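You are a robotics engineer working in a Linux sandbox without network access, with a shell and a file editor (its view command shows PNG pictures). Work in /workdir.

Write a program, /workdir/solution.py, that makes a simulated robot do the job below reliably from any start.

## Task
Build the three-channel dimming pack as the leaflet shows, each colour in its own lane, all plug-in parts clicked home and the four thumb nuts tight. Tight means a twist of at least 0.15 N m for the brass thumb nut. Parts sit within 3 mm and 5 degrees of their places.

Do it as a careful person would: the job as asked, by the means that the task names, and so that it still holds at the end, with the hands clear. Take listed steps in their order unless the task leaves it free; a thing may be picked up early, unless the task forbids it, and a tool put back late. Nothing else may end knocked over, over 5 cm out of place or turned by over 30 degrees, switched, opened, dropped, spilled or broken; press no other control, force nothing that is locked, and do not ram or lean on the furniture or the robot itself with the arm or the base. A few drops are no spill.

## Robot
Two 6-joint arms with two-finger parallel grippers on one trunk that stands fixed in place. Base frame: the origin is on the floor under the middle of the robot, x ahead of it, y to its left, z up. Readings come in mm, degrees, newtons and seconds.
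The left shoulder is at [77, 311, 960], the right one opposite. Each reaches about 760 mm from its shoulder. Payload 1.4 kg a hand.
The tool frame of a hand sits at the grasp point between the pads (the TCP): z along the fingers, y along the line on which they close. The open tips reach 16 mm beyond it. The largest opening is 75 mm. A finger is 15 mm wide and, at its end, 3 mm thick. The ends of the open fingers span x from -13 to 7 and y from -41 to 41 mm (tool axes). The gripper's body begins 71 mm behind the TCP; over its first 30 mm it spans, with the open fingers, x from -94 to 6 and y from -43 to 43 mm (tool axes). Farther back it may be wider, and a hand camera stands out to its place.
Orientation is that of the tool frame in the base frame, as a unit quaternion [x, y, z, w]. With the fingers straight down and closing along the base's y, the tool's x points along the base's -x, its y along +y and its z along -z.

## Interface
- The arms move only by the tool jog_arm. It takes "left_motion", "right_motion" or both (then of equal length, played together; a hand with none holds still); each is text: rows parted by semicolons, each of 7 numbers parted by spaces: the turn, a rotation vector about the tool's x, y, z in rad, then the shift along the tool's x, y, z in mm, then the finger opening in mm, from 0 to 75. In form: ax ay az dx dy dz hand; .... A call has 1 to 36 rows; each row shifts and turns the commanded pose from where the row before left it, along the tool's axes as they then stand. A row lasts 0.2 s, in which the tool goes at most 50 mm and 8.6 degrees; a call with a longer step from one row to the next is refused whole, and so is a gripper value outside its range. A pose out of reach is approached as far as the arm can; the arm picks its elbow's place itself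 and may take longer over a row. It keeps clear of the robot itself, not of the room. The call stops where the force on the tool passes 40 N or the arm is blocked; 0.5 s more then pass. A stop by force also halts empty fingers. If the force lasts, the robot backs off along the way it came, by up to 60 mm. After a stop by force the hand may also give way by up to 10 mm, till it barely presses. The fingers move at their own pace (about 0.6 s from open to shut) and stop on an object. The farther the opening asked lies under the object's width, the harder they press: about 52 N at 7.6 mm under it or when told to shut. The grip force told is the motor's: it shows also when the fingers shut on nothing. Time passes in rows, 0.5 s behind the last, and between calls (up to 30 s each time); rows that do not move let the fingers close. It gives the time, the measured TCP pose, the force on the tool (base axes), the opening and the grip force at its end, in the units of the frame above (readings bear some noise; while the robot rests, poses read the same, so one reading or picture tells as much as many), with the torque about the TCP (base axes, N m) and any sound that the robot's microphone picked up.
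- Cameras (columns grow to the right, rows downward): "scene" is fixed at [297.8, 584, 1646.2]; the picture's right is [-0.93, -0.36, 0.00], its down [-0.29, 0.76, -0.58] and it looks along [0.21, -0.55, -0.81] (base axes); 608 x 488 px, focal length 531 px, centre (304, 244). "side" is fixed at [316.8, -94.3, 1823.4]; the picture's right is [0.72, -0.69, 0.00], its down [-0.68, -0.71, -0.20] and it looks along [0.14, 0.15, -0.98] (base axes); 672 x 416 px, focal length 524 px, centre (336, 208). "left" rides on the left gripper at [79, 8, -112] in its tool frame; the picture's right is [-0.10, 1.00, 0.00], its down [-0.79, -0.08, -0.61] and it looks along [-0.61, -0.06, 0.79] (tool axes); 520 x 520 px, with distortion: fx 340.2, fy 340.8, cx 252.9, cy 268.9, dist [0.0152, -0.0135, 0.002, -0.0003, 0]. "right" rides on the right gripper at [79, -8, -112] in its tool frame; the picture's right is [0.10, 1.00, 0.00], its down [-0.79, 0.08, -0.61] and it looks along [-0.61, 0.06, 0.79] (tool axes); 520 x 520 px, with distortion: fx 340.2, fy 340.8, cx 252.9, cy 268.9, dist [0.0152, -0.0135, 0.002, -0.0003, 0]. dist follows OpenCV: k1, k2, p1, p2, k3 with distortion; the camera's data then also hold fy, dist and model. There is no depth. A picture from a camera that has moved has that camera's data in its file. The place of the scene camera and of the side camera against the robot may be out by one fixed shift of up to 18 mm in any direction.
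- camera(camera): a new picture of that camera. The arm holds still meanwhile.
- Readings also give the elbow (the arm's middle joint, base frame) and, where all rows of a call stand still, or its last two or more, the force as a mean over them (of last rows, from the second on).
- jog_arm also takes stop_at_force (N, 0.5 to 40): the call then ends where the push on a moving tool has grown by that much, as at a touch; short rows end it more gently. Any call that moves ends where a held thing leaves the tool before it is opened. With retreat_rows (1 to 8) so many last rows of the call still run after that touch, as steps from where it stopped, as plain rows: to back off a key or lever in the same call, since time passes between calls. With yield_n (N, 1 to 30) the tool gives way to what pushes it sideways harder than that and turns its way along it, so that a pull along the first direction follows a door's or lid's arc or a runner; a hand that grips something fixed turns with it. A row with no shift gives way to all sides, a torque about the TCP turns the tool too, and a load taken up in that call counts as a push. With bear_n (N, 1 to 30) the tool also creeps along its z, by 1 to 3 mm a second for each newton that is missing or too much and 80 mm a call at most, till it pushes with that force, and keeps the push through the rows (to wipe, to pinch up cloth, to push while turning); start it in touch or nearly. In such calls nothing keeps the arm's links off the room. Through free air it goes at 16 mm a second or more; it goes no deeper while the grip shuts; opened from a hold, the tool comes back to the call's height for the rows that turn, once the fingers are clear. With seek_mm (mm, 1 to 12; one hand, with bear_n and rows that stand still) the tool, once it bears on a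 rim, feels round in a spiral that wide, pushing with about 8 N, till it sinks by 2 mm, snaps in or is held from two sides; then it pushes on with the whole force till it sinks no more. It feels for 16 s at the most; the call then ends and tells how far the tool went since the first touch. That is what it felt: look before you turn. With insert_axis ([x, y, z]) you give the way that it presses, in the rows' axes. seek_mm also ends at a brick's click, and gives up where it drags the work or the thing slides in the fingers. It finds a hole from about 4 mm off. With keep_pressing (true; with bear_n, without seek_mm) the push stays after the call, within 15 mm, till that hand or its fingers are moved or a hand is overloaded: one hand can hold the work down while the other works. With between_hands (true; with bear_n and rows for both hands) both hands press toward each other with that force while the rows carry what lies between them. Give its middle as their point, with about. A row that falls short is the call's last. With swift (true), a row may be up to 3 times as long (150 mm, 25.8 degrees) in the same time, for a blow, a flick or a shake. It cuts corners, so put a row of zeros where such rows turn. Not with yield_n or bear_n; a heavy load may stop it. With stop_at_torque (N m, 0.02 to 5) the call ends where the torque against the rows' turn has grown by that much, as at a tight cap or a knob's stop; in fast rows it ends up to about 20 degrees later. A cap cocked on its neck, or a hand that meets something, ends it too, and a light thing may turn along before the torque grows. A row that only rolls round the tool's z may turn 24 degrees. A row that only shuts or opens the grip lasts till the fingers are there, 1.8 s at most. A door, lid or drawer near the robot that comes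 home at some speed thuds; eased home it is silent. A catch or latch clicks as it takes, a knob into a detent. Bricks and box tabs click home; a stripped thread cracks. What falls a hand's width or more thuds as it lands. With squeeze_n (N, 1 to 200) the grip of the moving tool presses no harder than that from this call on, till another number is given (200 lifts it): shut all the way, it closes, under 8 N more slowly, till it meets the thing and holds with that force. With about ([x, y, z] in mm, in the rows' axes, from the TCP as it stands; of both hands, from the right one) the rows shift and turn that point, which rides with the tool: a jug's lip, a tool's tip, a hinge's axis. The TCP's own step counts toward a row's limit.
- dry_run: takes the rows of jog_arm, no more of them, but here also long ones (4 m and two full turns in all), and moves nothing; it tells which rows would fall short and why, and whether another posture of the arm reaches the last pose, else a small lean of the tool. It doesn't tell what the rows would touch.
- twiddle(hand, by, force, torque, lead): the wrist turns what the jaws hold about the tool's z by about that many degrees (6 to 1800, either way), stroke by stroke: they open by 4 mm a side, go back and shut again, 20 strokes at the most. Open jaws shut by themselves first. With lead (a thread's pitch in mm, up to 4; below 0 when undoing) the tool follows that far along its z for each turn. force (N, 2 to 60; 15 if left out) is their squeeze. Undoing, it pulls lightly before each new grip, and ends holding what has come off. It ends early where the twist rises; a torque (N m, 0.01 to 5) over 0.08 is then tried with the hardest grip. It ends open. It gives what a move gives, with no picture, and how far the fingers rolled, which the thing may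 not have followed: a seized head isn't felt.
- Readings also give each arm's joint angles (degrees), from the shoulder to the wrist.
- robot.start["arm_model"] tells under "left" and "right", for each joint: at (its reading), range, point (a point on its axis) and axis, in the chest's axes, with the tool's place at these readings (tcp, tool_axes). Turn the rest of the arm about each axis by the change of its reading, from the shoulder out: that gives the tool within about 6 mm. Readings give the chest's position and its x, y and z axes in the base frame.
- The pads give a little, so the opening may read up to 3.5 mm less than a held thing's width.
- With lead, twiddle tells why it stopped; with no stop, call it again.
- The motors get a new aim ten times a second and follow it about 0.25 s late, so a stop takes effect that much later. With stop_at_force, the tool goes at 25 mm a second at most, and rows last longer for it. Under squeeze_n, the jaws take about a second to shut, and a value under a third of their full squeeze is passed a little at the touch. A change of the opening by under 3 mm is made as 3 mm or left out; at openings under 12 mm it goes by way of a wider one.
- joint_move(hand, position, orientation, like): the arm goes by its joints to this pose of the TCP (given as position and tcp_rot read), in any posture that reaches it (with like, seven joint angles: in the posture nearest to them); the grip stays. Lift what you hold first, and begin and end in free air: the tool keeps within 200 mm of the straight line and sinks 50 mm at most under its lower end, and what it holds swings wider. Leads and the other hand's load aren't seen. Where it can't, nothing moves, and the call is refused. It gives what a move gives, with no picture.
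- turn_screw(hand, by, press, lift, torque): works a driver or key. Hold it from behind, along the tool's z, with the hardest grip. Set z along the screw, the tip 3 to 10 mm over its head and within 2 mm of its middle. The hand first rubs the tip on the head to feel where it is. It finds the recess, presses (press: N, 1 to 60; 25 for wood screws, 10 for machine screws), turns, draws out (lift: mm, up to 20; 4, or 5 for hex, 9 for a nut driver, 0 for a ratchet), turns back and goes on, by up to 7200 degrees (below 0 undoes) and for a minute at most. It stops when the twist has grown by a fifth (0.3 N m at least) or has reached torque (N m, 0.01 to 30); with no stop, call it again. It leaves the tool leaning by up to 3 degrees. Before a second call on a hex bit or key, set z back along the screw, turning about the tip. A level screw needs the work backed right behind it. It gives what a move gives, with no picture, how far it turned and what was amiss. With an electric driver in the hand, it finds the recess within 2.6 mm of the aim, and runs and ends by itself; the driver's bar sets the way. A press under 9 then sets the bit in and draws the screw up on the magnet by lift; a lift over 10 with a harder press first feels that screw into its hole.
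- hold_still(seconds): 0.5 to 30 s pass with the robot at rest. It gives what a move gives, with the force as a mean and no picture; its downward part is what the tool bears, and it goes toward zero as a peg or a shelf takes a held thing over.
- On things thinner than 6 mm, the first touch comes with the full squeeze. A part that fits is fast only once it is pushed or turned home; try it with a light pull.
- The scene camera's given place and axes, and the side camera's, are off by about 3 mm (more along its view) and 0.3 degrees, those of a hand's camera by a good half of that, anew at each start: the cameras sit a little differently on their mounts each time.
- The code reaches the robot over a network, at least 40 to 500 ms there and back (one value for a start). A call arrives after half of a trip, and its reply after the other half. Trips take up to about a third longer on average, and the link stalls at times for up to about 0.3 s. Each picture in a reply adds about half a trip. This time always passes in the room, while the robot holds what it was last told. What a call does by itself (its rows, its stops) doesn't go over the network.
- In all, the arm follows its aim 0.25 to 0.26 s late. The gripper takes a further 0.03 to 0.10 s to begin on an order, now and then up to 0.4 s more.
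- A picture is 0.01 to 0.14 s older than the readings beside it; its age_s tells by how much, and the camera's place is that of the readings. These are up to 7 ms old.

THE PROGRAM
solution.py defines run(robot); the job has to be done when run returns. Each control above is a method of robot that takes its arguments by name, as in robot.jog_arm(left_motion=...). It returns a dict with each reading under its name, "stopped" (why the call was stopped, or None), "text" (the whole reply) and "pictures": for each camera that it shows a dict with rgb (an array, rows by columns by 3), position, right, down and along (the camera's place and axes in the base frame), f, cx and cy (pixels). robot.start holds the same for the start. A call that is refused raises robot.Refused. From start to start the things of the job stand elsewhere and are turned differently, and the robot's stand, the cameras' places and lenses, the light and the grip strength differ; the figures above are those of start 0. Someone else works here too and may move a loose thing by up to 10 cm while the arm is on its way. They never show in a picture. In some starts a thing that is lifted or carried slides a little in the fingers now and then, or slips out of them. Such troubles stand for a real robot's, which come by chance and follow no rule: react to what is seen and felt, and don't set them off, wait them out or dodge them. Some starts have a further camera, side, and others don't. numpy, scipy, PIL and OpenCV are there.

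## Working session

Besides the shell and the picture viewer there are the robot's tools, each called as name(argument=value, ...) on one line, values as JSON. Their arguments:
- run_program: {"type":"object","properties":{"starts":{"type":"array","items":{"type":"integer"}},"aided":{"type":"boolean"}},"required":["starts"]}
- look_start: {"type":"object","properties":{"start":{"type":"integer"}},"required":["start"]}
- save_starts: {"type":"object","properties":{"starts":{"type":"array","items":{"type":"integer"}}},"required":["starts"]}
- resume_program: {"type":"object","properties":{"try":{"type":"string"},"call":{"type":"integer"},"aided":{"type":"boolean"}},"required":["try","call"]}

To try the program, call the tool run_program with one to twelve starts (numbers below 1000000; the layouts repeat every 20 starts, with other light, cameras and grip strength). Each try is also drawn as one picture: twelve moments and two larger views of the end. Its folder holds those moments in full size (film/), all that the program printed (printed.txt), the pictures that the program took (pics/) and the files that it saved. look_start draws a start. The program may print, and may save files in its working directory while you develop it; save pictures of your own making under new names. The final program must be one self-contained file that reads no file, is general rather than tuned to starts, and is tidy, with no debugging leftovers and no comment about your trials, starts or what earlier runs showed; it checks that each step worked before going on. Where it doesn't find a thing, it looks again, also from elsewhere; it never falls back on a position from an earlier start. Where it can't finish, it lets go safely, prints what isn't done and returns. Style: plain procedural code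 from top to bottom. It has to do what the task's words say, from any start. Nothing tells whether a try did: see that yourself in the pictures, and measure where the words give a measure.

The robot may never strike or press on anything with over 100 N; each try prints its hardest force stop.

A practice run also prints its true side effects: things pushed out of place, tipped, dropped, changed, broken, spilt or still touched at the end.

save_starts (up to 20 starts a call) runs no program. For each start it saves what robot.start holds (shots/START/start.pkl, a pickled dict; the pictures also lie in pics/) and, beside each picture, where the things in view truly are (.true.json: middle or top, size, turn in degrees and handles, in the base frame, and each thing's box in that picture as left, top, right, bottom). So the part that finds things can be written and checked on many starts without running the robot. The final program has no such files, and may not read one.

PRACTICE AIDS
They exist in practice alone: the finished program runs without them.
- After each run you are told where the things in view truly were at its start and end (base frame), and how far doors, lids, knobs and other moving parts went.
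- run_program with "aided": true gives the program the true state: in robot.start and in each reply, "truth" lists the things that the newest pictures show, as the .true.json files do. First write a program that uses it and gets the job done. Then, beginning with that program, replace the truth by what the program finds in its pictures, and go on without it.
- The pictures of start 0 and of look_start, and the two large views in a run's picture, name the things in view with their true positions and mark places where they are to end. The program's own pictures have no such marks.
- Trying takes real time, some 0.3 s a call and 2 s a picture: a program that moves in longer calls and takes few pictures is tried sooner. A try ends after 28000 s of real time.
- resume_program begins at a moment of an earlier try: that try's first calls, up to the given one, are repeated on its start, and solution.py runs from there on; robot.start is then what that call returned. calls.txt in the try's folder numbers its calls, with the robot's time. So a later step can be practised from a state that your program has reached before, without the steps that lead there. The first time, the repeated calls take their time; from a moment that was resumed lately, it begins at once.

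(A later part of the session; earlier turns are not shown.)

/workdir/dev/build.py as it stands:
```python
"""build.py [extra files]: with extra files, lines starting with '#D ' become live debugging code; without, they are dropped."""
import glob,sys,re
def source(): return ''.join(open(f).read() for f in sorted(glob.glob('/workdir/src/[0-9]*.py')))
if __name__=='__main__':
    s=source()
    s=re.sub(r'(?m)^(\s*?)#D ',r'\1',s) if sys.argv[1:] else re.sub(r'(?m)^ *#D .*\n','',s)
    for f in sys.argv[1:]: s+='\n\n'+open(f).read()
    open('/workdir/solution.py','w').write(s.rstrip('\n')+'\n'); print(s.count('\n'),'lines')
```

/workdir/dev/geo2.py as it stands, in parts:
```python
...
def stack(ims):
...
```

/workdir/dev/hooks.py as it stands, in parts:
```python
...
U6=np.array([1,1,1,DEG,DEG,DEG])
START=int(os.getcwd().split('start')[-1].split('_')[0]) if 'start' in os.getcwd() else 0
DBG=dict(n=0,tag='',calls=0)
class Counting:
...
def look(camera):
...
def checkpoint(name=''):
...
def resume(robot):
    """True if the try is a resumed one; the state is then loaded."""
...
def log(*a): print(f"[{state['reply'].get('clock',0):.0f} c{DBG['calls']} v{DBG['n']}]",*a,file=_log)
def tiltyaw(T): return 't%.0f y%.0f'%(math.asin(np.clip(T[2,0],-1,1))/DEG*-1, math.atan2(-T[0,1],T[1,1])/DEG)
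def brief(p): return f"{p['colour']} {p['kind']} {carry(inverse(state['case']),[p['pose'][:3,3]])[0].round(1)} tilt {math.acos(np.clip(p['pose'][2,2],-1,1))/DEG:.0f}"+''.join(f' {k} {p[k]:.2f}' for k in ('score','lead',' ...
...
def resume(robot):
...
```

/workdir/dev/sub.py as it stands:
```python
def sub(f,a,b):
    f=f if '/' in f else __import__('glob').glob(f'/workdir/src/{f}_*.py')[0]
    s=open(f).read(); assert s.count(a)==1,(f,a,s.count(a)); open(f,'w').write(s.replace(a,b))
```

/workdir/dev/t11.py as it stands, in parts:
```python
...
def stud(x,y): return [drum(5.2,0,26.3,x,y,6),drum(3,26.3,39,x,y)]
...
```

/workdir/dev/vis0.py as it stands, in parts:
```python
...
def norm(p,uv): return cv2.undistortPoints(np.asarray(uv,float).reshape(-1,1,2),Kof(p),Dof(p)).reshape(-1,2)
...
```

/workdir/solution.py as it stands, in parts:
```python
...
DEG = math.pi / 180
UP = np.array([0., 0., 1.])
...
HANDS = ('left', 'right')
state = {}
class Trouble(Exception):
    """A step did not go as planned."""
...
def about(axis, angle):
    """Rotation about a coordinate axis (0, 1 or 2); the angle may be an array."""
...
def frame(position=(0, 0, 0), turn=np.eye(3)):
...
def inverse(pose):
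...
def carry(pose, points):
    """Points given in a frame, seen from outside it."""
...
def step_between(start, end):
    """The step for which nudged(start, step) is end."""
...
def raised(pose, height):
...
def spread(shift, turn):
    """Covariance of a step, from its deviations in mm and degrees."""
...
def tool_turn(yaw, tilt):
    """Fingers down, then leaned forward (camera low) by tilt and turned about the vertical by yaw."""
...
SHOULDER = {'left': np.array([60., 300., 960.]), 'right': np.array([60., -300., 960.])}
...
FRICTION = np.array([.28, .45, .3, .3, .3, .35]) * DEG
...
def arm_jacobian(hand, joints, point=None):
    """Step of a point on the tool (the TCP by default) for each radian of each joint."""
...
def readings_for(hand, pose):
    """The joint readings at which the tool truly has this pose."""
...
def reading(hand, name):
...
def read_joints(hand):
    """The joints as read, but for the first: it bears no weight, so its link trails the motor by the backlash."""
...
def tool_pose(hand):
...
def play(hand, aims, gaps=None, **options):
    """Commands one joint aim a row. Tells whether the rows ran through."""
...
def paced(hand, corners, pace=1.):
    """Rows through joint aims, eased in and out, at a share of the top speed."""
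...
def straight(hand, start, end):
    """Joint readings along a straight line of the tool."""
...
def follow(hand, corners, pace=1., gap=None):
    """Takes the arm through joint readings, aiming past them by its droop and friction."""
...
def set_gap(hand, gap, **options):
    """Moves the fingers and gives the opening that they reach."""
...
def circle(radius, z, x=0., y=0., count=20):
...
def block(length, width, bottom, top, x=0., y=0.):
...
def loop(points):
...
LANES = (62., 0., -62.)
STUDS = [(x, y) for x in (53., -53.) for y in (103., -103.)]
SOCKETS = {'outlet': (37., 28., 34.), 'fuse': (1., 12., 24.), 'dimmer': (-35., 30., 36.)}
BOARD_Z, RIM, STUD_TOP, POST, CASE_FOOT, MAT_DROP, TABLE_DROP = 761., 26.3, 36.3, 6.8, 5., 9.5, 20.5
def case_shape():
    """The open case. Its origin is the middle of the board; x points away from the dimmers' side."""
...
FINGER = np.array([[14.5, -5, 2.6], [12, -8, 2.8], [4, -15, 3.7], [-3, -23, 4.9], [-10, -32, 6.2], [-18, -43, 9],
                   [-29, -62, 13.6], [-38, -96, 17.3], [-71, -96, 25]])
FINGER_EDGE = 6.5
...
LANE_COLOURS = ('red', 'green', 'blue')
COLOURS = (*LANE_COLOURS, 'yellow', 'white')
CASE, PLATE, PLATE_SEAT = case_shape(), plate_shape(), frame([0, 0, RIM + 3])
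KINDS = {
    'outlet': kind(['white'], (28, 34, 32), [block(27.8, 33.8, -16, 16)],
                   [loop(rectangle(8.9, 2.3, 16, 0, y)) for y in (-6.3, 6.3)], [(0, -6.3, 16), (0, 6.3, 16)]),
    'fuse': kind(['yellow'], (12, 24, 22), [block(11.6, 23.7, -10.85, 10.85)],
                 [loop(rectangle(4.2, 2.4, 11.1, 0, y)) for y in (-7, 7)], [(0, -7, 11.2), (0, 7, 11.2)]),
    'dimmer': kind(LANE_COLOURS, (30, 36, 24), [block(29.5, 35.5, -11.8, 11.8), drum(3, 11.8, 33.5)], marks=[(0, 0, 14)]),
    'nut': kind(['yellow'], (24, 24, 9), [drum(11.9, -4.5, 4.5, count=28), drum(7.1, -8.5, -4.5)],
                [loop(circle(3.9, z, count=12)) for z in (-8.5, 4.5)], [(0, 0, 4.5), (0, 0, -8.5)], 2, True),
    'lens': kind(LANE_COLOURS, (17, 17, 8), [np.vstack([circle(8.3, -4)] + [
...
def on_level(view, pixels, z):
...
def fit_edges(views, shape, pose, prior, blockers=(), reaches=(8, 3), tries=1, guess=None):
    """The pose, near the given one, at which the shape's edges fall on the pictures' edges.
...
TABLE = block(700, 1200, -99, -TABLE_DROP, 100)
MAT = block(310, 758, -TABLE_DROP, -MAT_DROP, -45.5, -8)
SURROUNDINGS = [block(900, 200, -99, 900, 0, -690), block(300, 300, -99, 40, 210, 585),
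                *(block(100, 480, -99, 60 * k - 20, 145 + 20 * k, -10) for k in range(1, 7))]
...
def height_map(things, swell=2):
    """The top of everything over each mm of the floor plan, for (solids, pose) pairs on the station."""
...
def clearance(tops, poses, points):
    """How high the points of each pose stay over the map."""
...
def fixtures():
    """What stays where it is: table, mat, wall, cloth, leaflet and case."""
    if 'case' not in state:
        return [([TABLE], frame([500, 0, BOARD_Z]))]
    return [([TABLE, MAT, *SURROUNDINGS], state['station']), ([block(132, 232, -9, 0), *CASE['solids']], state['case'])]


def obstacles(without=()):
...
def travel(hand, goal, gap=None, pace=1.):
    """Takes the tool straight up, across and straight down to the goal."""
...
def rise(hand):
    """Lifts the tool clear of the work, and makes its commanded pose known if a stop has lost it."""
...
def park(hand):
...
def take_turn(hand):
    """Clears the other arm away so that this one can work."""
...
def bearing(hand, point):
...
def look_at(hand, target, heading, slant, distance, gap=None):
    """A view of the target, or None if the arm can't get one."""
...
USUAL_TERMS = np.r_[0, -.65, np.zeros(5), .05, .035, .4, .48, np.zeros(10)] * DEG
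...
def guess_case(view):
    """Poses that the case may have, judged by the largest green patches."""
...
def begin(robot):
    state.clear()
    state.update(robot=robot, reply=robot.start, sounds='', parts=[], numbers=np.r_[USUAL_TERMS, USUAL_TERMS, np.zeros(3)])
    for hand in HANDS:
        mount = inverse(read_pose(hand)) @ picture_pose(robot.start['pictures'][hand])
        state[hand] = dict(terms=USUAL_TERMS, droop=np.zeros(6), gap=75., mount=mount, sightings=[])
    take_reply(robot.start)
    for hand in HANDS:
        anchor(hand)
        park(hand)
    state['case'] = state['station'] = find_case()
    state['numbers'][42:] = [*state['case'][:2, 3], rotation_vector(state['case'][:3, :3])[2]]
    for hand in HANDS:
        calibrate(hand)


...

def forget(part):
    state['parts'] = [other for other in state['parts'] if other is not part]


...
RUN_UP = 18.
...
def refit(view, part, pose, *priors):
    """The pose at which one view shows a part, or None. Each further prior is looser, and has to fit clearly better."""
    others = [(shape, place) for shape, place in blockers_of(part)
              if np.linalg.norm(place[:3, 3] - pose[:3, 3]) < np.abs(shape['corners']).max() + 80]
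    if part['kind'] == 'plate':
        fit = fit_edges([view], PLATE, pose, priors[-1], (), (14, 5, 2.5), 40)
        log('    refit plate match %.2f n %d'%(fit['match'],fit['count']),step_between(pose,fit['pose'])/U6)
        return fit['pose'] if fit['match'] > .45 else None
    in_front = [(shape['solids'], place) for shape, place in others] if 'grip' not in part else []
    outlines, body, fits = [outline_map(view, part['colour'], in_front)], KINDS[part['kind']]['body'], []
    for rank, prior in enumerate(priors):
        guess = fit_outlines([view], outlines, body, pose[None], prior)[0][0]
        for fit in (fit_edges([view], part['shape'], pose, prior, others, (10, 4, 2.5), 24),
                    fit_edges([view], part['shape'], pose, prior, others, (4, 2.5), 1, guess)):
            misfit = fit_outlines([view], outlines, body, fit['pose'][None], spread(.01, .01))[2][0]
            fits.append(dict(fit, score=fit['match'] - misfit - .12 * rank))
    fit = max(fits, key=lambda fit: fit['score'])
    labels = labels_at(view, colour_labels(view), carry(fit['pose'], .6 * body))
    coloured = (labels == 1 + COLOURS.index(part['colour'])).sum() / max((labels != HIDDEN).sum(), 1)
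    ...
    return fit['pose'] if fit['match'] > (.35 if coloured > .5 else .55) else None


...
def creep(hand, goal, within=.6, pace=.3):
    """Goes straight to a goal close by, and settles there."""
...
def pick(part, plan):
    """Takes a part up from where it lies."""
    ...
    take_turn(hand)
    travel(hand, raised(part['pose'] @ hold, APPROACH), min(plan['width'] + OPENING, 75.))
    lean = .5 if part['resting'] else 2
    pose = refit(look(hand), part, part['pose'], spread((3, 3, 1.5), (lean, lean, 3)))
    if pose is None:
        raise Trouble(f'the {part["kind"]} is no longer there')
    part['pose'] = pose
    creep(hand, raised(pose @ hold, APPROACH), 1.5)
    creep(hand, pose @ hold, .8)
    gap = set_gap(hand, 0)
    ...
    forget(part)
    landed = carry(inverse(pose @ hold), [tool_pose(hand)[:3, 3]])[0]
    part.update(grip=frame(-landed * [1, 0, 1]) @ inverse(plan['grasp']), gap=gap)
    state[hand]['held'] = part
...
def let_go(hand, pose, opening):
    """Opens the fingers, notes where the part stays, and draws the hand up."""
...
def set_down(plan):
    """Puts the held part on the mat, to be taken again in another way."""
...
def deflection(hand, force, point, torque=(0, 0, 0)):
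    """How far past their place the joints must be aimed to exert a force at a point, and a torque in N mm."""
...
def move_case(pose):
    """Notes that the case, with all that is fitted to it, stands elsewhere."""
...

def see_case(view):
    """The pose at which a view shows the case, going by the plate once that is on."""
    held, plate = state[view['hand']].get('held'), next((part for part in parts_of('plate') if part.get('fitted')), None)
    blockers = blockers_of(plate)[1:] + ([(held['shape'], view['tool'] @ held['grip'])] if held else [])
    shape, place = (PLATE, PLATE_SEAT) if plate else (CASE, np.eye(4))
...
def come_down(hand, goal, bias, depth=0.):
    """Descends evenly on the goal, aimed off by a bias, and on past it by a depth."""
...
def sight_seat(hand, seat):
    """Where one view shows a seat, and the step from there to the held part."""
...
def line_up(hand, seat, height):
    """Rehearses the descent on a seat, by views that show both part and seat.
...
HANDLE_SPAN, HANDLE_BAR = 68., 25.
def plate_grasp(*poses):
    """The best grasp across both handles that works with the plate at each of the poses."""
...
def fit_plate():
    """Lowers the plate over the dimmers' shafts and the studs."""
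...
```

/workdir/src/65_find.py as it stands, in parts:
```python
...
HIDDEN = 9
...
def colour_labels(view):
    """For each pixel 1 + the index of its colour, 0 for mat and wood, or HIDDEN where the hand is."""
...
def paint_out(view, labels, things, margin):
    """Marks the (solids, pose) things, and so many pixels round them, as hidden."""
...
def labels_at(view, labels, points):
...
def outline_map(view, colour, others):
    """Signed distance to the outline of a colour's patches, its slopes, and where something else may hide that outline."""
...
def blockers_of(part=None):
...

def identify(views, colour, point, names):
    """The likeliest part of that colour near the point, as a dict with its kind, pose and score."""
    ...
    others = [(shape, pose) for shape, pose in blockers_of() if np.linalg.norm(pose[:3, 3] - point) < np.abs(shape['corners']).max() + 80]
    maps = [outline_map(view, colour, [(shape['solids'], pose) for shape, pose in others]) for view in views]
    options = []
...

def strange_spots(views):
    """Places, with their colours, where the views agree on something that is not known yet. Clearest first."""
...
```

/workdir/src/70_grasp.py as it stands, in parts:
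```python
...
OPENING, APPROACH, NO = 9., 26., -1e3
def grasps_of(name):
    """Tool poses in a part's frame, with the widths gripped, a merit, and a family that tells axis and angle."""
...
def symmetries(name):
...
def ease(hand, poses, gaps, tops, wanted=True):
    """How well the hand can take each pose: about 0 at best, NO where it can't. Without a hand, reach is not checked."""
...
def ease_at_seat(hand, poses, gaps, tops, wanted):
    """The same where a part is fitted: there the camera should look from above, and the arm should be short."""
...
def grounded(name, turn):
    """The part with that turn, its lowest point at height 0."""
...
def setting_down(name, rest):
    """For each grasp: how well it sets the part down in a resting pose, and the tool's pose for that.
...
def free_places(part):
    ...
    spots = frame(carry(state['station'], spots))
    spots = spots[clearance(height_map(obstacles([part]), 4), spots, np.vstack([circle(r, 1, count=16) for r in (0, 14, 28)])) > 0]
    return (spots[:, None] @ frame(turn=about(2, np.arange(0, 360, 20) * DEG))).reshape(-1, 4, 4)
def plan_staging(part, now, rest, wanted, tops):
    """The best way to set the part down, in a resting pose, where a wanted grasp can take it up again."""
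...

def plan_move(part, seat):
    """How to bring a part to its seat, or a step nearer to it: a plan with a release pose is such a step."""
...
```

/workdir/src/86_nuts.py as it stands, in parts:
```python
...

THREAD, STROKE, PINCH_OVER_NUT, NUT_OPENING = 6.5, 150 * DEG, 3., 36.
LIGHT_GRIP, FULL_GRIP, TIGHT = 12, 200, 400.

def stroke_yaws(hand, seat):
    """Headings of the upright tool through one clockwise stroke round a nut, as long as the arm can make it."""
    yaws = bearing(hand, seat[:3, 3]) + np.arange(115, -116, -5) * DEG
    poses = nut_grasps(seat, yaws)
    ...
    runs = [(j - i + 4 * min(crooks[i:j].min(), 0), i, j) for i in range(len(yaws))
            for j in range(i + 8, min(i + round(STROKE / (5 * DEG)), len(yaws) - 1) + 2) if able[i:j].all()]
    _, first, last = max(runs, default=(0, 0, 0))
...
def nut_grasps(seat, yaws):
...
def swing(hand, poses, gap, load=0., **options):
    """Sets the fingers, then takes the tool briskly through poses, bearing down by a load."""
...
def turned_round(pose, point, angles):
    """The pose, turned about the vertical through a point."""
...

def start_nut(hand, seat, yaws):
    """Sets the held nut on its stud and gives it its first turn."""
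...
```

View /workdir/tmp/a.png

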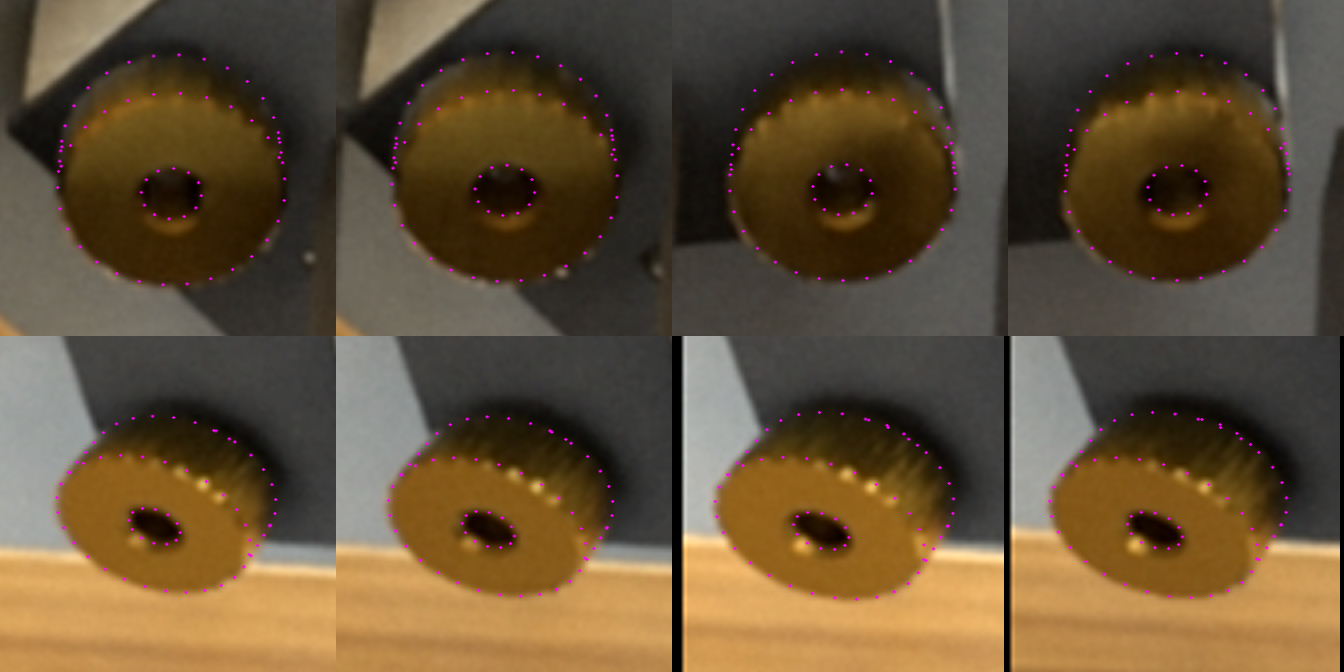

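```bash
cd /workdir/dev; python3 - <<'E'
from sub import sub
sub('45',"[loop(circle(3.9, z, count=12)) for z in (-8.5, 4.5)]","[loop(circle(3.6, z, count=12)) for z in (-8.5, 4.5)]")
sub('45',"""CASE, PLATE, PLATE_SEAT = case_shape()""","""CASE, PLATE, PLATE_SEAT = case_shape()""")
# fixtures with the plate's rack
sub('55',"return [([TABLE, MAT, *SURROUNDINGS], state['station']), ([block(132, 232, -9, 0), *CASE['solids']], state['case'])]",
"return [([TABLE, MAT, *SURROUNDINGS, *state['rack']], state['station']),\n            ([block(132, 232, -9, 0), *CASE['solids']], state['case'])]")
sub('55','"""What stays where it is: table, mat, wall, cloth, leaflet and case."""','"""Table, mat, wall, cloth, leaflet, the rack that the plate comes on, and the case."""')
sub('60',"state.update(robot=robot, reply=robot.start, sounds='', parts=[], numbers=np.r_[USUAL_TERMS, USUAL_TERMS, np.zeros(3)])",
"state.update(robot=robot, reply=robot.start, sounds='', parts=[], rack=[], reserved=[], counted=0, setbacks=0,\n                 numbers=np.r_[USUAL_TERMS, USUAL_TERMS, np.zeros(3)])")
# depth-aware painting
sub('65','''def identify(views, colour, point, names):''','''def rising_past(blockers, point):
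    """The solids of the blockers that reach about as high as a point, with their poses."""
    return [([points for points in shape['solids'] if carry(pose, points)[:, 2].max() > point[2] - 5], pose)
            for shape, pose in blockers]


def identify(views, colour, point, names):''')
sub('65',"maps = [outline_map(view, colour, [(shape['solids'], pose) for shape, pose in others]) for view in views]","maps = [outline_map(view, colour, rising_past(others, point)) for view in views]")
sub('75',"in_front = [(shape['solids'], place) for shape, place in others] if 'grip' not in part else []","in_front = rising_past(others, pose[:3, 3]) if 'grip' not in part else []")
# planner
sub('70',"spots = spots[clearance(height_map(obstacles([part]), 4), spots, np.vstack([circle(r, 1, count=16) for r in (0, 14, 28)])) > 0]",
"tops = height_map(obstacles([part]) + state['reserved'], 4)\n    spots = spots[clearance(tops, spots, np.vstack([circle(radius, 1, count=16) for radius in (0, 14, 28)])) > 0]")
s=open('/workdir/src/70_grasp.py').read()
s=s[:s.index('def plan_move(')]+'''def ways_to_take(part, tops):
    """For each hand: how well each grasp takes the part up, for each of its symmetries.

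    After a setback the scores are shuffled a little, so that another way gets its turn.
    """
    grasps, turns = grasps_of(part['kind']), symmetries(part['kind'])[:, None]
    whim = .3 * min(state['setbacks'], 3) * np.random.default_rng(state['setbacks']).normal(size=(2, 80))
    return {hand: ease(hand, part['pose'] @ turns @ grasps['poses'], grasps['widths'] + OPENING, tops)
            + whim[k, (grasps['families'] + 180) // 20] for k, hand in enumerate(HANDS)}


def plan_on_side(part, now, tops):
    """A way to lay the part on a side from which it can be stood upright."""
    name = part['kind']
    uprighting = dict.fromkeys(HANDS, setting_down(name, grounded(name, np.eye(3)))[0])
    plans = [plan_staging(part, now, grounded(name, about(axis, side * math.pi / 2)), uprighting, tops)
             for axis in ((1,) if KINDS[name]['round'] else (0, 1)) for side in (-1, 1)]
    return max(filter(None, plans), key=lambda plan: plan['score'], default=None)


def plan_aside(part):
    """A way to move a part to a free place, upright if that can be had."""
    name, tops = part['kind'], height_map(obstacles([part]))
    now, steep = ways_to_take(part, tops), grasps_of(name)['poses'][:, 2, 2] < -.99
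    return (plan_staging(part, now, grounded(name, np.eye(3)), dict.fromkeys(HANDS, np.where(steep, 0, NO)), tops)
            or plan_on_side(part, now, tops)
            or plan_staging(part, now, grounded(name, part['pose'][:3, :3]), dict.fromkeys(HANDS, 0. * steep), tops))


def plan_move(part, seat):
    """How to bring a part to its seat, or a step nearer to it: a plan with a release pose is such a step."""
    name, grasps = part['kind'], grasps_of(part['kind'])
    turns, tops = symmetries(name)[:, None], height_map(obstacles([part]))
    now = ways_to_take(part, tops)
    on_axis = (grasps['poses'][:, 2, 2] < -.999) & (np.abs(grasps['poses'][:, 0, 3]) < 1.5)
    there = {hand: ease_at_seat(hand, seat @ turns @ grasps['poses'], grasps['widths'] + 5, tops, on_axis | (name != 'nut'))
             for hand in HANDS}
    if name == 'nut':
        spans = {hand: len(stroke_yaws(hand, seat)) for hand in HANDS}
        there = {hand: there[hand] + (NO if spans[hand] < .6 * max(spans.values()) else 0) for hand in HANDS}
    totals = {hand: now[hand].max(0) + there[hand].max(0) + grasps['merits'] for hand in HANDS}
    hand = max(HANDS, key=lambda hand: totals[hand].max())
    k = totals[hand].argmax()
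    direct = dict(score=totals[hand][k], hand=hand, turned=turns[now[hand][:, k].argmax(), 0], grasp=grasps['poses'][k],
                  width=grasps['widths'][k], seat=seat @ turns[there[hand][:, k].argmax(), 0])
    ideal = max((there[hand] + grasps['merits']).max() for hand in HANDS)
    if direct['score'] > -1.5 and there[hand][:, k].max() + grasps['merits'][k] > ideal - .9:
        return direct
    plan = plan_staging(part, now, grounded(name, np.eye(3)), {hand: there[hand].max(0) for hand in HANDS}, tops)
    if direct['score'] > NO / 2 and not (plan and plan['score'] > 1 and not part.get('staged')):
        return direct
    return plan or plan_on_side(part, now, tops)


'''
open('/workdir/src/70_grasp.py','w').write(s)
# pick
sub('75',"""    lean = .5 if part['resting'] else 2
    pose = refit(look(hand), part, part['pose'], spread((3, 3, 1.5), (lean, lean, 3)))
    if pose is None:
        raise Trouble(f'the {part["kind"]} is no longer there')
    part['pose'] = pose
""","""    doubt = spread((3, 3, 1), (.5, .5, 3)) if part['resting'] else spread((3, 3, 1.5), (2, 2, 3))
    pose = refit(look(hand), part, part['pose'], doubt)
    forget(part)
    if pose is None:
        raise Trouble(f'the {part["kind"]} is no longer there')
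""")
sub('75',"""    forget(part)
    landed = carry""","""    landed = carry""")
sub('75',"part.update(grip=frame(-landed * [1, 0, 1]) @ inverse(plan['grasp']), gap=gap)","part.update(pose=pose @ plan['turned'], grip=frame(-landed * [1, 0, 1]) @ inverse(plan['grasp']), gap=gap)")
sub('75','''def see_case(view):
    """The pose at which a view shows the case, going by the plate once that is on."""
    held, plate = state[view['hand']].get('held'), next((part for part in parts_of('plate') if part.get('fitted')), None)
''','''def see_case(view):
    """The pose at which a view shows the case, going by the plate once that is on."""
    held, plate = state[view['hand']].get('held'), fitted_at(PLATE_SEAT)
''')
E
cat > ../src/68_stock.py <<'E'
# ---------------------------------------------------------------------------------------------------- keeping stock

QUANTITIES = dict(outlet=3, fuse=3, dimmer=1, nut=4, lens=1, knob=1)


def parts_of(name, colour=None):
    return [part for part in state['parts'] if part['kind'] == name and colour in (None, part['colour'])]


def loose(parts):
    return [part for part in parts if not part.get('fitted')]


def fitted_at(seat):
    """The part that has been fitted at a seat of the case, or None."""
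    place = (state['case'] @ seat)[:3, 3]
    return next((part for part in state['parts'] if part.get('fitted') and np.linalg.norm(part['pose'][:3, 3] - place) < 3), None)


def forget(part):
    state['parts'] = [other for other in state['parts'] if other is not part]


def missing(colour):
    """The kinds of which a part of this colour has not been found."""
    return [name for name in KINDS if colour in KINDS[name]['colours'] and len(parts_of(name, colour)) < QUANTITIES[name]]


def nearer_hand(point):
    return min(HANDS, key=lambda hand: np.linalg.norm(SHOULDER[hand] - point))


def close_views(hand, point, angles=((-55, 40), (0, 10), (55, 40)), distance=195):
    take_turn(hand)
    views = [look_at(hand, point, bearing(hand, point) + turn * DEG, slant * DEG, distance, 75.) for turn, slant in angles]
    return [view for view in views if view]


def examine(colour, point, names):
    """Identifies a part from close by, with more views of its top where it could lie either way."""
    hand = nearer_hand(point)
    views = close_views(hand, point)
    part = identify(views, colour, point, names)
    for turn in (0, 180, 90, 270):
        if not part or part['score'] < -.15 or part['lead'] > .1 and part['score'] > .3:
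            break
        top = part['pose'][:3, 2]
        view = look_at(hand, part['pose'][:3, 3], math.atan2(-top[1], -top[0]) + turn * DEG, 55 * DEG, 195, 75.)
        views += [view] if view else []
        part = identify(views, colour, part['pose'][:3, 3], names) or part
    #D log('  examined',part and brief(part),len(views),'views')
    return dict(part, examined=True) if part and part['score'] > 0 else None


def look_closely(part):
    """What a close look makes of a part that is only roughly known; None if nothing is there."""
    if part.get('examined'):
        return part
    forget(part)
    colour = part['colour']
    names = [name for name in KINDS if name == part['kind'] or not part.get('staged') and colour in KINDS[name]['colours']
             and (name in missing(colour) or loose(parts_of(name, colour)))]
    found = examine(colour, part['pose'][:3, 3], names)
    if found and found['kind'] not in missing(colour):
        forget(min(loose(parts_of(found['kind'], colour)), key=lambda other: (other.get('examined', False), other['score'])))
    if found:
        state['parts'].append(dict(part, **found))
        return state['parts'][-1]


def take_stock(views, spots):
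    """Adds the parts that are not known yet and lie at one of the spots."""
    for closely in (False, True):
        for colour, point in spots(views)[:12 if closely else 40]:
            taken = any(np.linalg.norm(part['pose'][:3, 3] - point) < 13 for part in state['parts'])
            if missing(colour) and not taken:
                part = examine(colour, point, missing(colour)) if closely else identify(views, colour, point, missing(colour))
                if part and (closely or part['score'] > .25 and (part['lead'] > .1 or part['kind'] != 'dimmer')):
                    state['parts'].append(part)
                    #D log('  found',brief(part))
        if not any(map(missing, COLOURS)):
            return


def guess_plate(view):
    """Poses that the plate may have, judged by its red and blue rings."""
    eye, rings, guesses = view['camera'][:3, 3], {'red': [], 'blue': []}, []
    for colour in rings:
        mask = np.uint8(colour_labels(view) == 1 + COLOURS.index(colour))
        for outline in cv2.findContours(mask, cv2.RETR_LIST, cv2.CHAIN_APPROX_NONE)[0]:
            points = on_level(view, outline[:, 0], BOARD_Z + 15)
            radii = np.linalg.norm(points - points.mean(0), axis=1)
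            if 13 < radii.mean() < 26 and radii.std() < 2.5:
                rings[colour].append(points.mean(0))
    for red, blue in itertools.product(*rings.values()):
        if 100 < np.linalg.norm(red - blue) < 155:
            middle = eye + ((red + blue) / 2 - eye) * 2 * LANES[0] / np.linalg.norm(red - blue)
            guesses.append(frame(middle, about(2, math.atan2(blue[0] - red[0], red[1] - blue[1]))) @ frame([35, 0, 0]))
    return guesses


def find_plate(views):
    fits = [fit_edges([view], PLATE, guess, prior, (), reaches, tries) for view in views for guess in guess_plate(view)
            for prior, reaches, tries in ((spread(4, 1), (10, 4, 2.5), 30), (spread(8, (6, 10, 2)), (24, 6, 2.5), 150))]
    fit = max(fits, key=lambda fit: fit['match'] * min(fit['count'] / 300, 1), default=None)
    if fit and fit['match'] > .5:
        state['parts'].append(dict(kind='plate', colour='black', shape=PLATE, pose=fit['pose'], resting=False))
        state['rack'] = state['rack'] or [carry(inverse(state['station']) @ fit['pose'], block(132, 232, -20, -3))]
        #D log('  found',brief(state['parts'][-1]),fit['match'],fit['count'])


def survey(hand, spots):
    take_turn(hand)
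    views = []
    for x, y, turn, slant in spots:
        point = carry(state['station'], [[x, y, -MAT_DROP]])[0]
        views.append(look_at(hand, point, bearing(hand, point) + turn * DEG, slant * DEG, 300, 75.))
    return [view for view in views if view]


def search():
    """Looks over the whole mat with both hands, and into the case if something is still missing then."""
    near, far = ((-165, -45, 25), (-165, 45, 25), (-70, 0, 5)), ((50, -35, 30), (50, 35, 30))
    views = survey('right', [(x, y, turn, slant) for y in (-330, -170) for x, turn, slant in near + far[:1]])
    views += survey('left', [(x, y, turn, slant) for y in (0, 170, 340) for x, turn, slant in near + far * (y > 0)])
    if not parts_of('plate'):
        find_plate(views)
    take_stock(views, spots_on_table)
    if state['counted'] and (any(map(missing, COLOURS)) or not parts_of('plate')):
        middle = state['case'][:3, 3]
        views = close_views(nearer_hand(middle), middle, ((-60, 25), (0, 5), (0, 35), (60, 25)), 290)
        if not parts_of('plate'):
            find_plate(views)
        take_stock(views, spots_in_case)
    state['counted'] = len(state['parts'])


E
python3 - <<'E'
s=open('/workdir/src/65_find.py').read()
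s=s[:s.index('def strange_spots(')]+'''def strange_spots(views, grid, known, open_floor=True):
    """Points of a grid, with their colours, where the views agree on something that is not known yet. Clearest first."""
    points = grid.reshape(-1, 3)
    votes = np.zeros((HIDDEN + 1, len(points)), np.float32)
    for view in views:
        votes[labels_at(view, paint_out(view, colour_labels(view).copy(), known, 4), points), np.arange(len(points))] += 1
    spots = []
    for index, colour in enumerate(COLOURS):
        share = open_floor * (votes[index + 1] / (votes[:HIDDEN].sum(0) + .7)).reshape(grid.shape[:3])
        share = cv2.GaussianBlur(share, (0, 0), .8).ravel() * bool(missing(colour))
        places, share = points[share > .42], share[share > .42]
        while len(places):
            middle = places[share.argmax()]
            for _ in range(4):
                near = np.linalg.norm(places - middle, axis=1) < (13 if colour == 'yellow' else 20)
                middle = np.average(places[near], 0, (share[near] - .4) ** 2)
            spots.append((share.max() + near.sum() / 500, colour, middle))
            rest = (np.linalg.norm((places - middle)[:, :2], axis=1) > (17 if colour == 'yellow' else 25)) & (share < share.max())
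            places, share = places[rest], share[rest]
    return [spot[1:] for spot in sorted(spots, key=lambda spot: -spot[0])]


def lattice(xs, ys, zs):
    return np.stack(np.meshgrid(np.arange(*xs, 4.), np.arange(*ys, 4.), zs, indexing='ij'), -1)


def spots_on_table(views):
    grid = lattice((-244, 230), (-500, 500), np.array([5, 16, 25, 34]) - TABLE_DROP)
    open_floor = (grid[..., 0] < 132) | (np.abs(grid[..., 1] + 10) > 255) & (grid[..., 1] < 430)
    known = [([block(136, 236, -MAT_DROP, RIM)], state['case'])] + obstacles()[2:]
    return strange_spots(views, carry(state['station'], grid), known, open_floor)


def spots_in_case(views):
    heights = np.array([8, 16]) + RIM + 3 if fitted_at(PLATE_SEAT) else np.array([7, 15, 23, 31, 39])
    grid = carry(state['case'], lattice((-68, 69), (-116, 117), heights))
    return strange_spots(views, grid, rising_past(blockers_of(), grid[0, 0, 0]))


'''
open('/workdir/src/65_find.py','w').write(s)
E
cat > ../src/80_plug.py <<'E'
# ---------------------------------------------------------------------------------------------------- plugging in

MOUTHS = dict(outlet=6.8, fuse=6.8, dimmer=6.8, lens=POST, knob=15.)


def snapped():
    return 'snap' in state['sounds'] or 'click' in state['sounds']


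def rock(hand, point, force):
    """Bears down lightly and twists to and fro, so that a part finds its way past the chamfers."""
    joints, start = read_joints(hand), state[hand]['aim']
    push = deflection(hand, -UP, point)
    twist = np.linalg.solve(arm_jacobian(hand, joints, point), np.r_[0, 0, 0, 0, 0, DEG])
    loads = [(.3, 0), (.6, 0), (1, 1.5), (1, 3), (1, 0), (1, -3), (1, -1.5), (1, 2), (1, -1), (1, 0), (.5, 0)]
    play(hand, [start + share * force * push + angle * twist for share, angle in loads])


def press(hand, point, force):
    """Pushes straight down at a point and eases off again. Tells whether something has snapped home."""
    arm, push = state[hand], deflection(hand, -UP, point)
    rest = read_joints(hand) + arm['droop']
    full = rest + force * push
    play(hand, np.vstack([paced(hand, [arm['aim'], full], .6), full, paced(hand, [full, rest + 2 * push], .8)]))
    #D log('    press %.0f'%force,'J2 %.1f'%(force*push[1]/DEG),state['sounds'].strip())
    return snapped()


def press_home(hand, point, again):
    """Presses harder and harder, as far as the arm can keep it up; when it is done again, briefly beyond that."""
    most = min(38., 11.3 * DEG / abs(deflection(hand, -UP, point)[1]))
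    #D if not again: return any(press(hand, point, force) for force in [*np.arange(12,most-1,4),most])
    return any(press(hand, point, share * most) for share in ((1, 1.2, 1.4) if again else (.6, .8, 1)))


def relax(hand):
    """Takes the load off the arm, so that it stays where it is when the fingers open."""
    play(hand, paced(hand, [state[hand]['aim'], read_joints(hand) + state[hand]['droop']], .4))


def plug_in(plan):
    """Lowers the held part into its seat and presses it until it snaps home."""
    hand, seat = plan['hand'], inverse(state['case']) @ plan['seat']
    part = state[hand]['held']
    mouth, presses = MOUTHS[part['kind']], 0
    seen, bias = line_up(hand, seat, mouth + 3.5)
    state['sounds'] = ''
    for attempt in range(8):
        if not state[hand]['anchored']:
            travel(hand, raised(seen, mouth + 3.5 + RUN_UP) @ inverse(part['grip']))
        come_down(hand, raised(seen, mouth + 3.5) @ inverse(part['grip']), bias, 9.)
        rock(hand, seen[:3, 3], 5.)
        if not snapped():
            seen, off = sight_seat(hand, seat)
            #D log('  LANDED',part['kind'],off/U6)
            if off[2] < mouth - .5 or attempt % 2 and np.linalg.norm(off[:2]) < 2:
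                press_home(hand, seen[:3, 3], presses > 0)
                presses += 1
            bias[:2] -= .6 * np.clip(off[:2], -3, 3)
        if snapped():
            #D log('  HOME',part['kind'],sight_seat(hand, seat)[1]/U6)
            relax(hand)
            part['fitted'] = True
            return let_go(hand, state['case'] @ seat, 7)
        if presses == 3:
            break
    raise Trouble(f'the {part["kind"]} did not go home')


E
python3 - <<'E'
s=open('/workdir/src/86_nuts.py').read()
s=s.replace("THREAD, STROKE, PINCH_OVER_NUT, NUT_OPENING = 6.5, 150 * DEG, 3., 36.\nLIGHT_GRIP, FULL_GRIP, TIGHT = 12, 200, 400.",
"THREAD, FREE_TURNS, PINCH_OVER_NUT, NUT_OPENING = 6.1, 5.8, 3., 36.\nYAW_STEP, STROKE_STEPS, SHORT_STEPS = 5 * DEG, 30, 12\nLIGHT_GRIP, FULL_GRIP, RUNNING, TIGHT = 12, 200, .14, .32")
s=s.replace("np.arange(115, -116, -5) * DEG","np.arange(23, -24, -1) * YAW_STEP").replace("round(STROKE / (5 * DEG))","STROKE_STEPS")
s=s[:s.index('def start_nut(')]+'''def start_nut(plan):
    """Sets the held nut on its stud and gives it its first turn."""
    hand = plan['hand']
    nut, yaws = state[hand]['held'], stroke_yaws(hand, plan['seat'])
    seat = inverse(state['case']) @ frame(plan['seat'][:3, 3], tool_turn(yaws[0], 0.) @ plan['grasp'][:3, :3].T)
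    seen, bias = line_up(hand, seat, THREAD + 4.5)
    for _ in range(6):
        come_down(hand, raised(seen, THREAD + 4.5) @ inverse(nut['grip']), bias, 7.)
        rock(hand, seen[:3, 3], 3.)
        seen, off = sight_seat(hand, seat)
        #D log('  NUT LANDED',off/U6,'stroke',len(yaws))
        if np.linalg.norm(off[:2]) > 1.8:
            bias[:2] -= .6 * np.clip(off[:2], -3, 3)
            continue
        swing(hand, turned_round(tool_pose(hand), (tool_pose(hand) @ nut['grip'])[:3, 3], yaws - yaws[0]), 0., 3.)
        off = sight_seat(hand, seat)[1]
        #D log('  NUT TURNED',off/U6)
        del state[hand]['held'], nut['grip']
        nut.update(pose=state['case'] @ seat, fitted=True, hand=hand, turns=(yaws[0] - yaws[-1]) / (2 * math.pi))
        state['parts'].append(nut)
        return set_gap(hand, NUT_OPENING)
    raise Trouble('the nut could not be set on its stud')


def see_nut(hand, nut, seat):
    """Makes sure that a nut is still on its stud. Gives the seat as this view places it."""
    view = look(hand)
    seen = see_case(view) @ seat
    pose = refit(view, nut, raised(seen, max(THREAD - nut['turns'], 0)), spread((.7, .7, 2), 1))
    #D log('  nut turns %.2f'%nut['turns'],pose is not None and step_between(seen,pose)[:3])
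    if pose is None:
        forget(nut)
        raise Trouble('the nut is not on its stud')
    return seen


def tighten(hand, point):
    """Twists a nut with the full grip, little by little. Tells whether it has become tight."""
    arm, firm = state[hand], 0
    if set_gap(hand, 0., squeeze_n=FULL_GRIP) < KINDS['nut']['size'][0] - 4.5:
        raise Trouble('the fingers missed the nut')
    for _ in range(12):
        ahead = readings_for(hand, turned_round(tool_pose(hand), point, -1.5 * DEG))
        drag = FRICTION * np.sign(ahead - read_joints(hand))
        aim = ahead + arm['droop'] + drag + deflection(hand, -3 * UP, point, -1400 * TIGHT * UP)
        play(hand, [(arm['aim'] + aim) / 2, aim, aim])
        #D log('    twist',reading(hand,'torque'),'J6 %.1f'%(read_joints(hand)[5]/DEG))
        firm += reading(hand, 'torque')[2] >= TIGHT
        if reading(hand, 'torque')[2] < RUNNING:
            return False
        if firm == 2:
            break
    relax(hand)
    return firm == 2


def run_down(nut, seat):
    """Turns a started nut down stroke by stroke, and then tight.

    Long strokes with a light grip do the free turns. Near the seat each stroke is short and follows a try to tighten.
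    """
    hand, seen, bias = nut['hand'], state['case'] @ seat, np.zeros(3)
    yaws = stroke_yaws(hand, seen)
    steps = len(yaws) - 1
    for stroke in range(70):
        poses = nut_grasps(raised(seen, max(THREAD - 3 - nut['turns'], 0)), yaws)
        if not state[hand]['anchored'] or np.linalg.norm(tool_pose(hand)[:3, 3] - poses[0, :3, 3]) > 15:
            take_turn(hand)
            travel(hand, poses[steps], NUT_OPENING)
        if not swing(hand, frame(bias) @ poses[steps::-1], NUT_OPENING):
            raise Trouble('the hand could not turn round the nut')
        bias = np.clip(bias + .5 * step_between(tool_pose(hand), poses[0])[:3], -5, 5)
        if stroke % 3 == 0:
            seen = see_nut(hand, nut, seat)
        left = round((FREE_TURNS - nut['turns']) * 2 * math.pi / YAW_STEP)
        if left < 6 and tighten(hand, seen[:3, 3]):
            nut['tight'] = True
            set_gap(hand, NUT_OPENING)
            return rise(hand)
        steps = min(max(left, SHORT_STEPS), len(yaws) - 1)
        if not swing(hand, poses[:steps + 1], 0., 2., squeeze_n=LIGHT_GRIP):
            set_gap(hand, NUT_OPENING)
            nut['turns'] = max(nut['turns'], FREE_TURNS)
        #D log('    end',step_between(tool_pose(hand),poses[steps])[:3],reading(hand,'torque'),reading(hand,'finger_gap'))
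        nut['turns'] += steps * YAW_STEP / (2 * math.pi)
    raise Trouble('the nut did not get tight')


'''
open('/workdir/src/86_nuts.py','w').write(s)
E
cat > ../src/88_case.py <<'E'
# ---------------------------------------------------------------------------------------------------- moving the case

WORKING_X, LONGEST_PULL, HOOK_DEPTH, HOOK_ROOM = 410., 140., 15., 6.


def refind_case():
    """Looks for the case where it was last seen, and wherever else a view suggests."""
    last = state['case']
    for hand in sorted(HANDS, key=lambda hand: hand != nearer_hand(last[:3, 3])):
        for angles, distance in (((0, 15), 290), ((45, 25), 340), ((-45, 25), 400)):
            for view in close_views(hand, last[:3, 3], [angles], distance):
                guesses = [guess @ inverse(PLATE_SEAT) for guess in guess_plate(view)] if fitted_at(PLATE_SEAT) else guess_case(view)
                for guess in (last, *guesses):
                    move_case(guess)
                    try:
                        return see_case(view)
                    except Trouble:
                        move_case(last)
    raise Trouble('the case was not found again')


def clear_the_way(distance):
    """Moves aside whatever lies where the case is to be drawn."""
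    lane = [([block(distance + 30, 266, -TABLE_DROP, 0, -distance / 2 - 66)], state['case'])]
    state['reserved'] = lane
    for _ in range(14):
        if len(state['parts']) < state['counted']:
            search()
        tops = height_map(lane, 0)
        in_the_way = [part for part in loose(state['parts']) if part['kind'] != 'plate'
                      and clearance(tops, part['pose'], part['shape']['corners'] * [1, 1, 1]) < 100]
        if not in_the_way:
            return
        if not any(move_aside(part) for part in sorted(in_the_way, key=lambda part: -part['pose'][2, 3])):
            break
    raise Trouble('the way for the case could not be cleared')


def draw_case_near():
    """Hooks the open fingers behind the near wall and draws the case to where the arms can press firmly."""
    drawn = -carry(inverse(state['station']), [state['case'][:3, 3]])[0, 0]
    distance = min(state['case'][0, 3] - WORKING_X, LONGEST_PULL - drawn)
    if distance < 15:
        return
    clear_the_way(distance)
    refind_case()
    tilts = np.arange(0, 41, 3) * DEG
    hooks = frame([[HOOK_ROOM - 63.3 + HOOK_DEPTH * math.tan(tilt), 0, RIM - HOOK_DEPTH] for tilt in tilts], tool_turn(0., tilts))
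    hooks = hooks @ frame([-FINGER_EDGE, 0, -FINGER[0, 0]])
    start, end = state['case'], state['case'] @ frame([-distance, 0, 0])
    scores = {hand: ease(hand, start @ hooks, 75., height_map(obstacles(), 1)) + ease(hand, end @ hooks, 75., None) for hand in HANDS}
    hand = max(HANDS, key=lambda hand: scores[hand].max())
    if scores[hand].max() < NO / 2:
        raise Trouble('the case is out of reach')
    hook = hooks[scores[hand].argmax()]
    #D log('hook',hand,tiltyaw(start@hook),distance)
    take_turn(hand)
    travel(hand, raised(start @ hook, APPROACH), 75.)
    creep(hand, start @ hook, 1.2)
    follow(hand, straight(hand, tool_pose(hand), end @ frame([-HOOK_ROOM - 2, 0, 0]) @ hook), .2)
    move_case(end)
    follow(hand, straight(hand, tool_pose(hand), end @ frame([2, 0, 0]) @ hook), .3)
    rise(hand)
    state['reserved'] = []
    refind_case()
    #D log('DRAWN',step_between(end,state['case'])/U6)
    if np.linalg.norm(step_between(end, state['case'])[:3]) > 20:
        raise Trouble('the case did not follow')


def put_case_back():
    """Takes the finished pack by its handles and slides it to where the case stood."""
    if np.linalg.norm(step_between(state['case'], state['station'])[:3]) < 30:
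        return
    refind_case()
    plan = plate_grasp(fitted_at(PLATE_SEAT), state['case'] @ PLATE_SEAT, state['station'] @ PLATE_SEAT)
    hand, grasp = plan['hand'], PLATE_SEAT @ plan['grasp']
    take_turn(hand)
    travel(hand, raised(state['case'] @ grasp, APPROACH), 75.)
    creep(hand, raised(see_case(look(hand)) @ grasp, APPROACH), 1.5)
    creep(hand, state['case'] @ grasp, 1.)
    if abs(set_gap(hand, 0.) - HANDLE_SPAN) > 4:
        raise Trouble('the fingers missed the handles')
    follow(hand, straight(hand, tool_pose(hand), state['station'] @ grasp), .2)
    move_case(state['station'])
    relax(hand)
    set_gap(hand, 75.)
    rise(hand)
    refind_case()
    #D log('BACK',step_between(state['station'],state['case'])/U6)
    if np.linalg.norm(step_between(state['case'], state['station'])[:3]) > 30:
        raise Trouble('the pack did not follow')


E
cat > ../src/90_job.py <<'E'
# ---------------------------------------------------------------------------------------------------- the job

def move_aside(part):
    """Moves a part to a free place. Tells whether anything has changed."""
    known = part.get('examined')
    part = look_closely(part)
    plan = part and plan_aside(part)
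    #D log('aside',plan and (plan['hand'],plan['width'],'%.1f'%plan['score'],tiltyaw(part['pose']@plan['turned']@plan['grasp']),tiltyaw(plan['release']@plan['grasp']),carry(inverse(state['station']),[plan['rest'][:3,3]])[0]))
    if plan:
        pick(part, plan)
        set_down(plan)
    return bool(plan) or not known


def neighbours(part, within):
    """Loose parts that lie close to a part, the nearest first."""
    distances = [(np.linalg.norm((other['pose'] - part['pose'])[:2, 3]), k) for k, other in enumerate(state['parts'])
                 if other is not part and other['kind'] != 'plate' and not other.get('fitted')]
    return [state['parts'][k] for distance, k in sorted(distances) if distance < within]


def covering(part):
    return [other for other in neighbours(part, 26) if other['pose'][2, 3] > part['pose'][2, 3] + 8]


def fetch(name, colour, seat):
    """Takes up a part in a grip with which it can be fitted, after regrasps if need be. Gives the plan for that."""
    for _ in range(12):
        if not loose(parts_of(name, colour)) or len(state['parts']) < state['counted']:
            search()
        goal = state['case'] @ seat
        choices = sorted(loose(parts_of(name, colour)), key=lambda part: (
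            part.get('blocked', 0), bool(covering(part)), not part.get('staged'), np.linalg.norm((part['pose'] - goal)[:3, 3])))
        if not choices:
            raise Trouble(f'no {colour} {name} was found')
        part = look_closely(choices[0])
        if not part or part['kind'] != name or any(move_aside(other) for other in covering(part)):
            continue
        plan = plan_move(part, goal)
        #D log('plan',brief(part),plan and (plan['hand'],float(plan['width']),'%.1f'%plan['score'],tiltyaw(part['pose']@plan['turned']@plan['grasp']),tiltyaw(plan.get('seat',plan.get('release'))@plan['grasp']),'seat' in plan))
        if not plan:
            part.update(examined=False, blocked=part.get('blocked', 0) + 1)
            any(move_aside(other) for other in neighbours(part, 75))
            continue
        pick(part, plan)
        if 'seat' in plan:
            return plan
        set_down(plan)
    raise Trouble(f'no {colour} {name} could be taken up')


def fit_part(name, colour, seat):
    if name == 'plate' and not fitted_at(seat):
        fit_plate()
    elif not fitted_at(seat):
        (start_nut if name == 'nut' else plug_in)(fetch(name, colour, seat))
    if name == 'nut' and not fitted_at(seat).get('tight'):
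        run_down(fitted_at(seat), seat)


def leaflet():
    """The parts in the leaflet's order, each with its colour and its seat on the case."""
    lanes, top = list(zip(LANES, LANE_COLOURS)), RIM + 3
    modules = [(name, colour if name == 'dimmer' else KINDS[name]['colours'][0], frame([x, y, KINDS[name]['size'][2] / 2]))
               for name, (x, *_) in SOCKETS.items() for y, colour in lanes]
    nuts = [('nut', 'yellow', frame([x, y, top + 8.5])) for x, y in STUDS]
    lenses = [('lens', colour, frame([SOCKETS['fuse'][0], y, top + 4])) for y, colour in lanes]
    knobs = [('knob', colour, frame([SOCKETS['dimmer'][0], y, top + 10])) for y, colour in lanes]
    return [*modules, ('plate', 'black', PLATE_SEAT), *nuts, *lenses, *knobs]


def free_hands():
    """Puts back what a hand still holds, opens the fingers and lifts the hands clear."""
    for hand in HANDS:
        part, gap = state[hand].get('held'), reading(hand, 'finger_gap')
        if part and abs(gap - part['gap']) < 3 and part['kind'] != 'plate':
            set_down(dict(hand=hand, release=part['pose'], rest=part['pose']))
        elif part and abs(gap - part['gap']) < 3:
            travel(hand, raised(part['pose'] @ inverse(part['grip']), 14))
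            creep(hand, part['pose'] @ inverse(part['grip']), 1.5)
            let_go(hand, part['pose'], OPENING)
        state[hand].pop('held', None)
        set_gap(hand, reading(hand, 'finger_gap') + OPENING, squeeze_n=FULL_GRIP)
        rise(hand)


def persist(step, *arguments):
    """Carries out a step; after trouble it frees the hands, gets its bearings and tries again."""
    for state['setbacks'] in range(7):
        try:
            if state['setbacks']:
                free_hands()
                refind_case()
            return step(*arguments)
        except (Trouble, state['robot'].Refused) as trouble:
            print(f'Trouble: {trouble}')
            #D log('TROUBLE',trouble); checkpoint('trouble')
    raise Trouble('too many setbacks')


def run(robot):
    state.clear()
    try:
        begin(robot)
        persist(search)
        persist(draw_case_near)
        for step in leaflet():
            persist(fit_part, *step)
        persist(put_case_back)
    except (Trouble, robot.Refused) as trouble:
        print(f'Stopped: {trouble}')
    free_hands()
    for hand in HANDS:
        park(hand)
E
python3 - <<'E'
from sub import sub
sub('84','''def plate_grasp(*poses):
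    """The best grasp across both handles that works with the plate at each of the poses."""
    plate = parts_of('plate')[0]
''','''def plate_grasp(plate, *poses):
    """The best grasp across both handles that works with the plate at each of the poses."""
''')
sub('84',"""    plate = parts_of('plate')[0]
    plan = plate_grasp(plate['pose'],""","""    if not parts_of('plate'):
        search()
    if not parts_of('plate'):
        raise Trouble('the plate was not found')
    plate = parts_of('plate')[0]
    plan = plate_grasp(plate, plate['pose'],""")
sub('84',"    #D checkpoint('plate hover')\n","")
sub('88',"part['shape']['corners'] * [1, 1, 1]","part['shape']['corners']")
E
cat > x6.py <<'E'
def run(robot):
    robot=Counting(robot)
    try:
        if not resume(robot):
            DBG['tag']='cal'; begin(robot); log('case',state['numbers'][42:],'start',START); checkpoint('calibrated')
        else:
            free_hands()
        DBG['tag']='work'
        if not state['counted']: persist(search); checkpoint('surveyed')
        if not any(p.get('fitted') for p in state['parts']): persist(draw_case_near); checkpoint('drawn')
        for step in leaflet():
            c=DBG['calls']; persist(fit_part,*step)
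            if DBG['calls']>c: checkpoint('FITTED %s %s'%step[:2])
        persist(put_case_back); log('ALL DONE')
    except (Trouble,robot.Refused) as e: log('STOPPED',e)
    except Exception: log('CRASH',traceback.format_exc()); checkpoint('crash'); return
    free_hands()
    for hand in HANDS: park(hand)
E
cd ..; python3 dev/build.py dev/hooks.py dev/x6.py; python3 -m pyflakes solution.py 2>&1 | head; cat dev/tplan.py | head -40
```

```text
2095 lines
python3.13: No module named pyflakes
from env import *
def seat_of(name,y):
    if name in SOCKETS: return state['case']@frame([SOCKETS[name][0],y,KINDS[name]['size'][2]/2])
def tiltyaw(T): return 'tilt %.0f yaw %.0f'%(math.atan2(T[2,0],-T[2,2])/DEG*-1, math.atan2(-T[0,1],T[1,1])/DEG)
if __name__=='__main__':
  R=[x for s in 'ab' for x in pickle.load(open(f'../tmp/close{s}.pkl','rb'))]
  for i in eval(sys.argv[1]):
    recal(DATA[i]); state['parts']=[r for j,k,r in R if j==i]+[dict(kind='plate',colour='black',shape=PLATE,pose=state['case']@frame([27,-262,4]))]; print('==',i,state['case'][:2,3])
    for name in ('outlet','fuse','dimmer'):
        for y,c in list(zip(LANES,LANE_COLOURS))[::-1]:
            P=[p for p in parts_of(name,c if name=='dimmer' else None) if not p.get('done')]
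            if not P: continue
            p=P[0]; seat=seat_of(name,y); out=f'{name} {c} tilt {math.acos(np.clip(p["pose"][2,2],-1,1))/DEG:.0f}:'
            for step in range(4):
                t=time.time(); plan=plan_move(p,seat)
                if not plan: out+=' NONE'; break
                out+=f" | {plan['hand'][0]} w{plan['width']:.0f} {plan['score']:.1f} {tiltyaw(p['pose']@plan['turned']@plan['grasp'])} -> {tiltyaw(plan.get('seat',plan.get('release'))@plan['grasp'])} {'SEAT' if 'seat' in plan else 'tip %.0f'%(np.linalg.norm(step_between(plan['release'],plan['rest'])[3:])/DEG)} {time.time()-t:.1f}s"
                if 'seat' in plan: break
                p['pose']=plan['rest']; p['staged']=True
            p['pose']=seat; p['done']=True; print(out)
```

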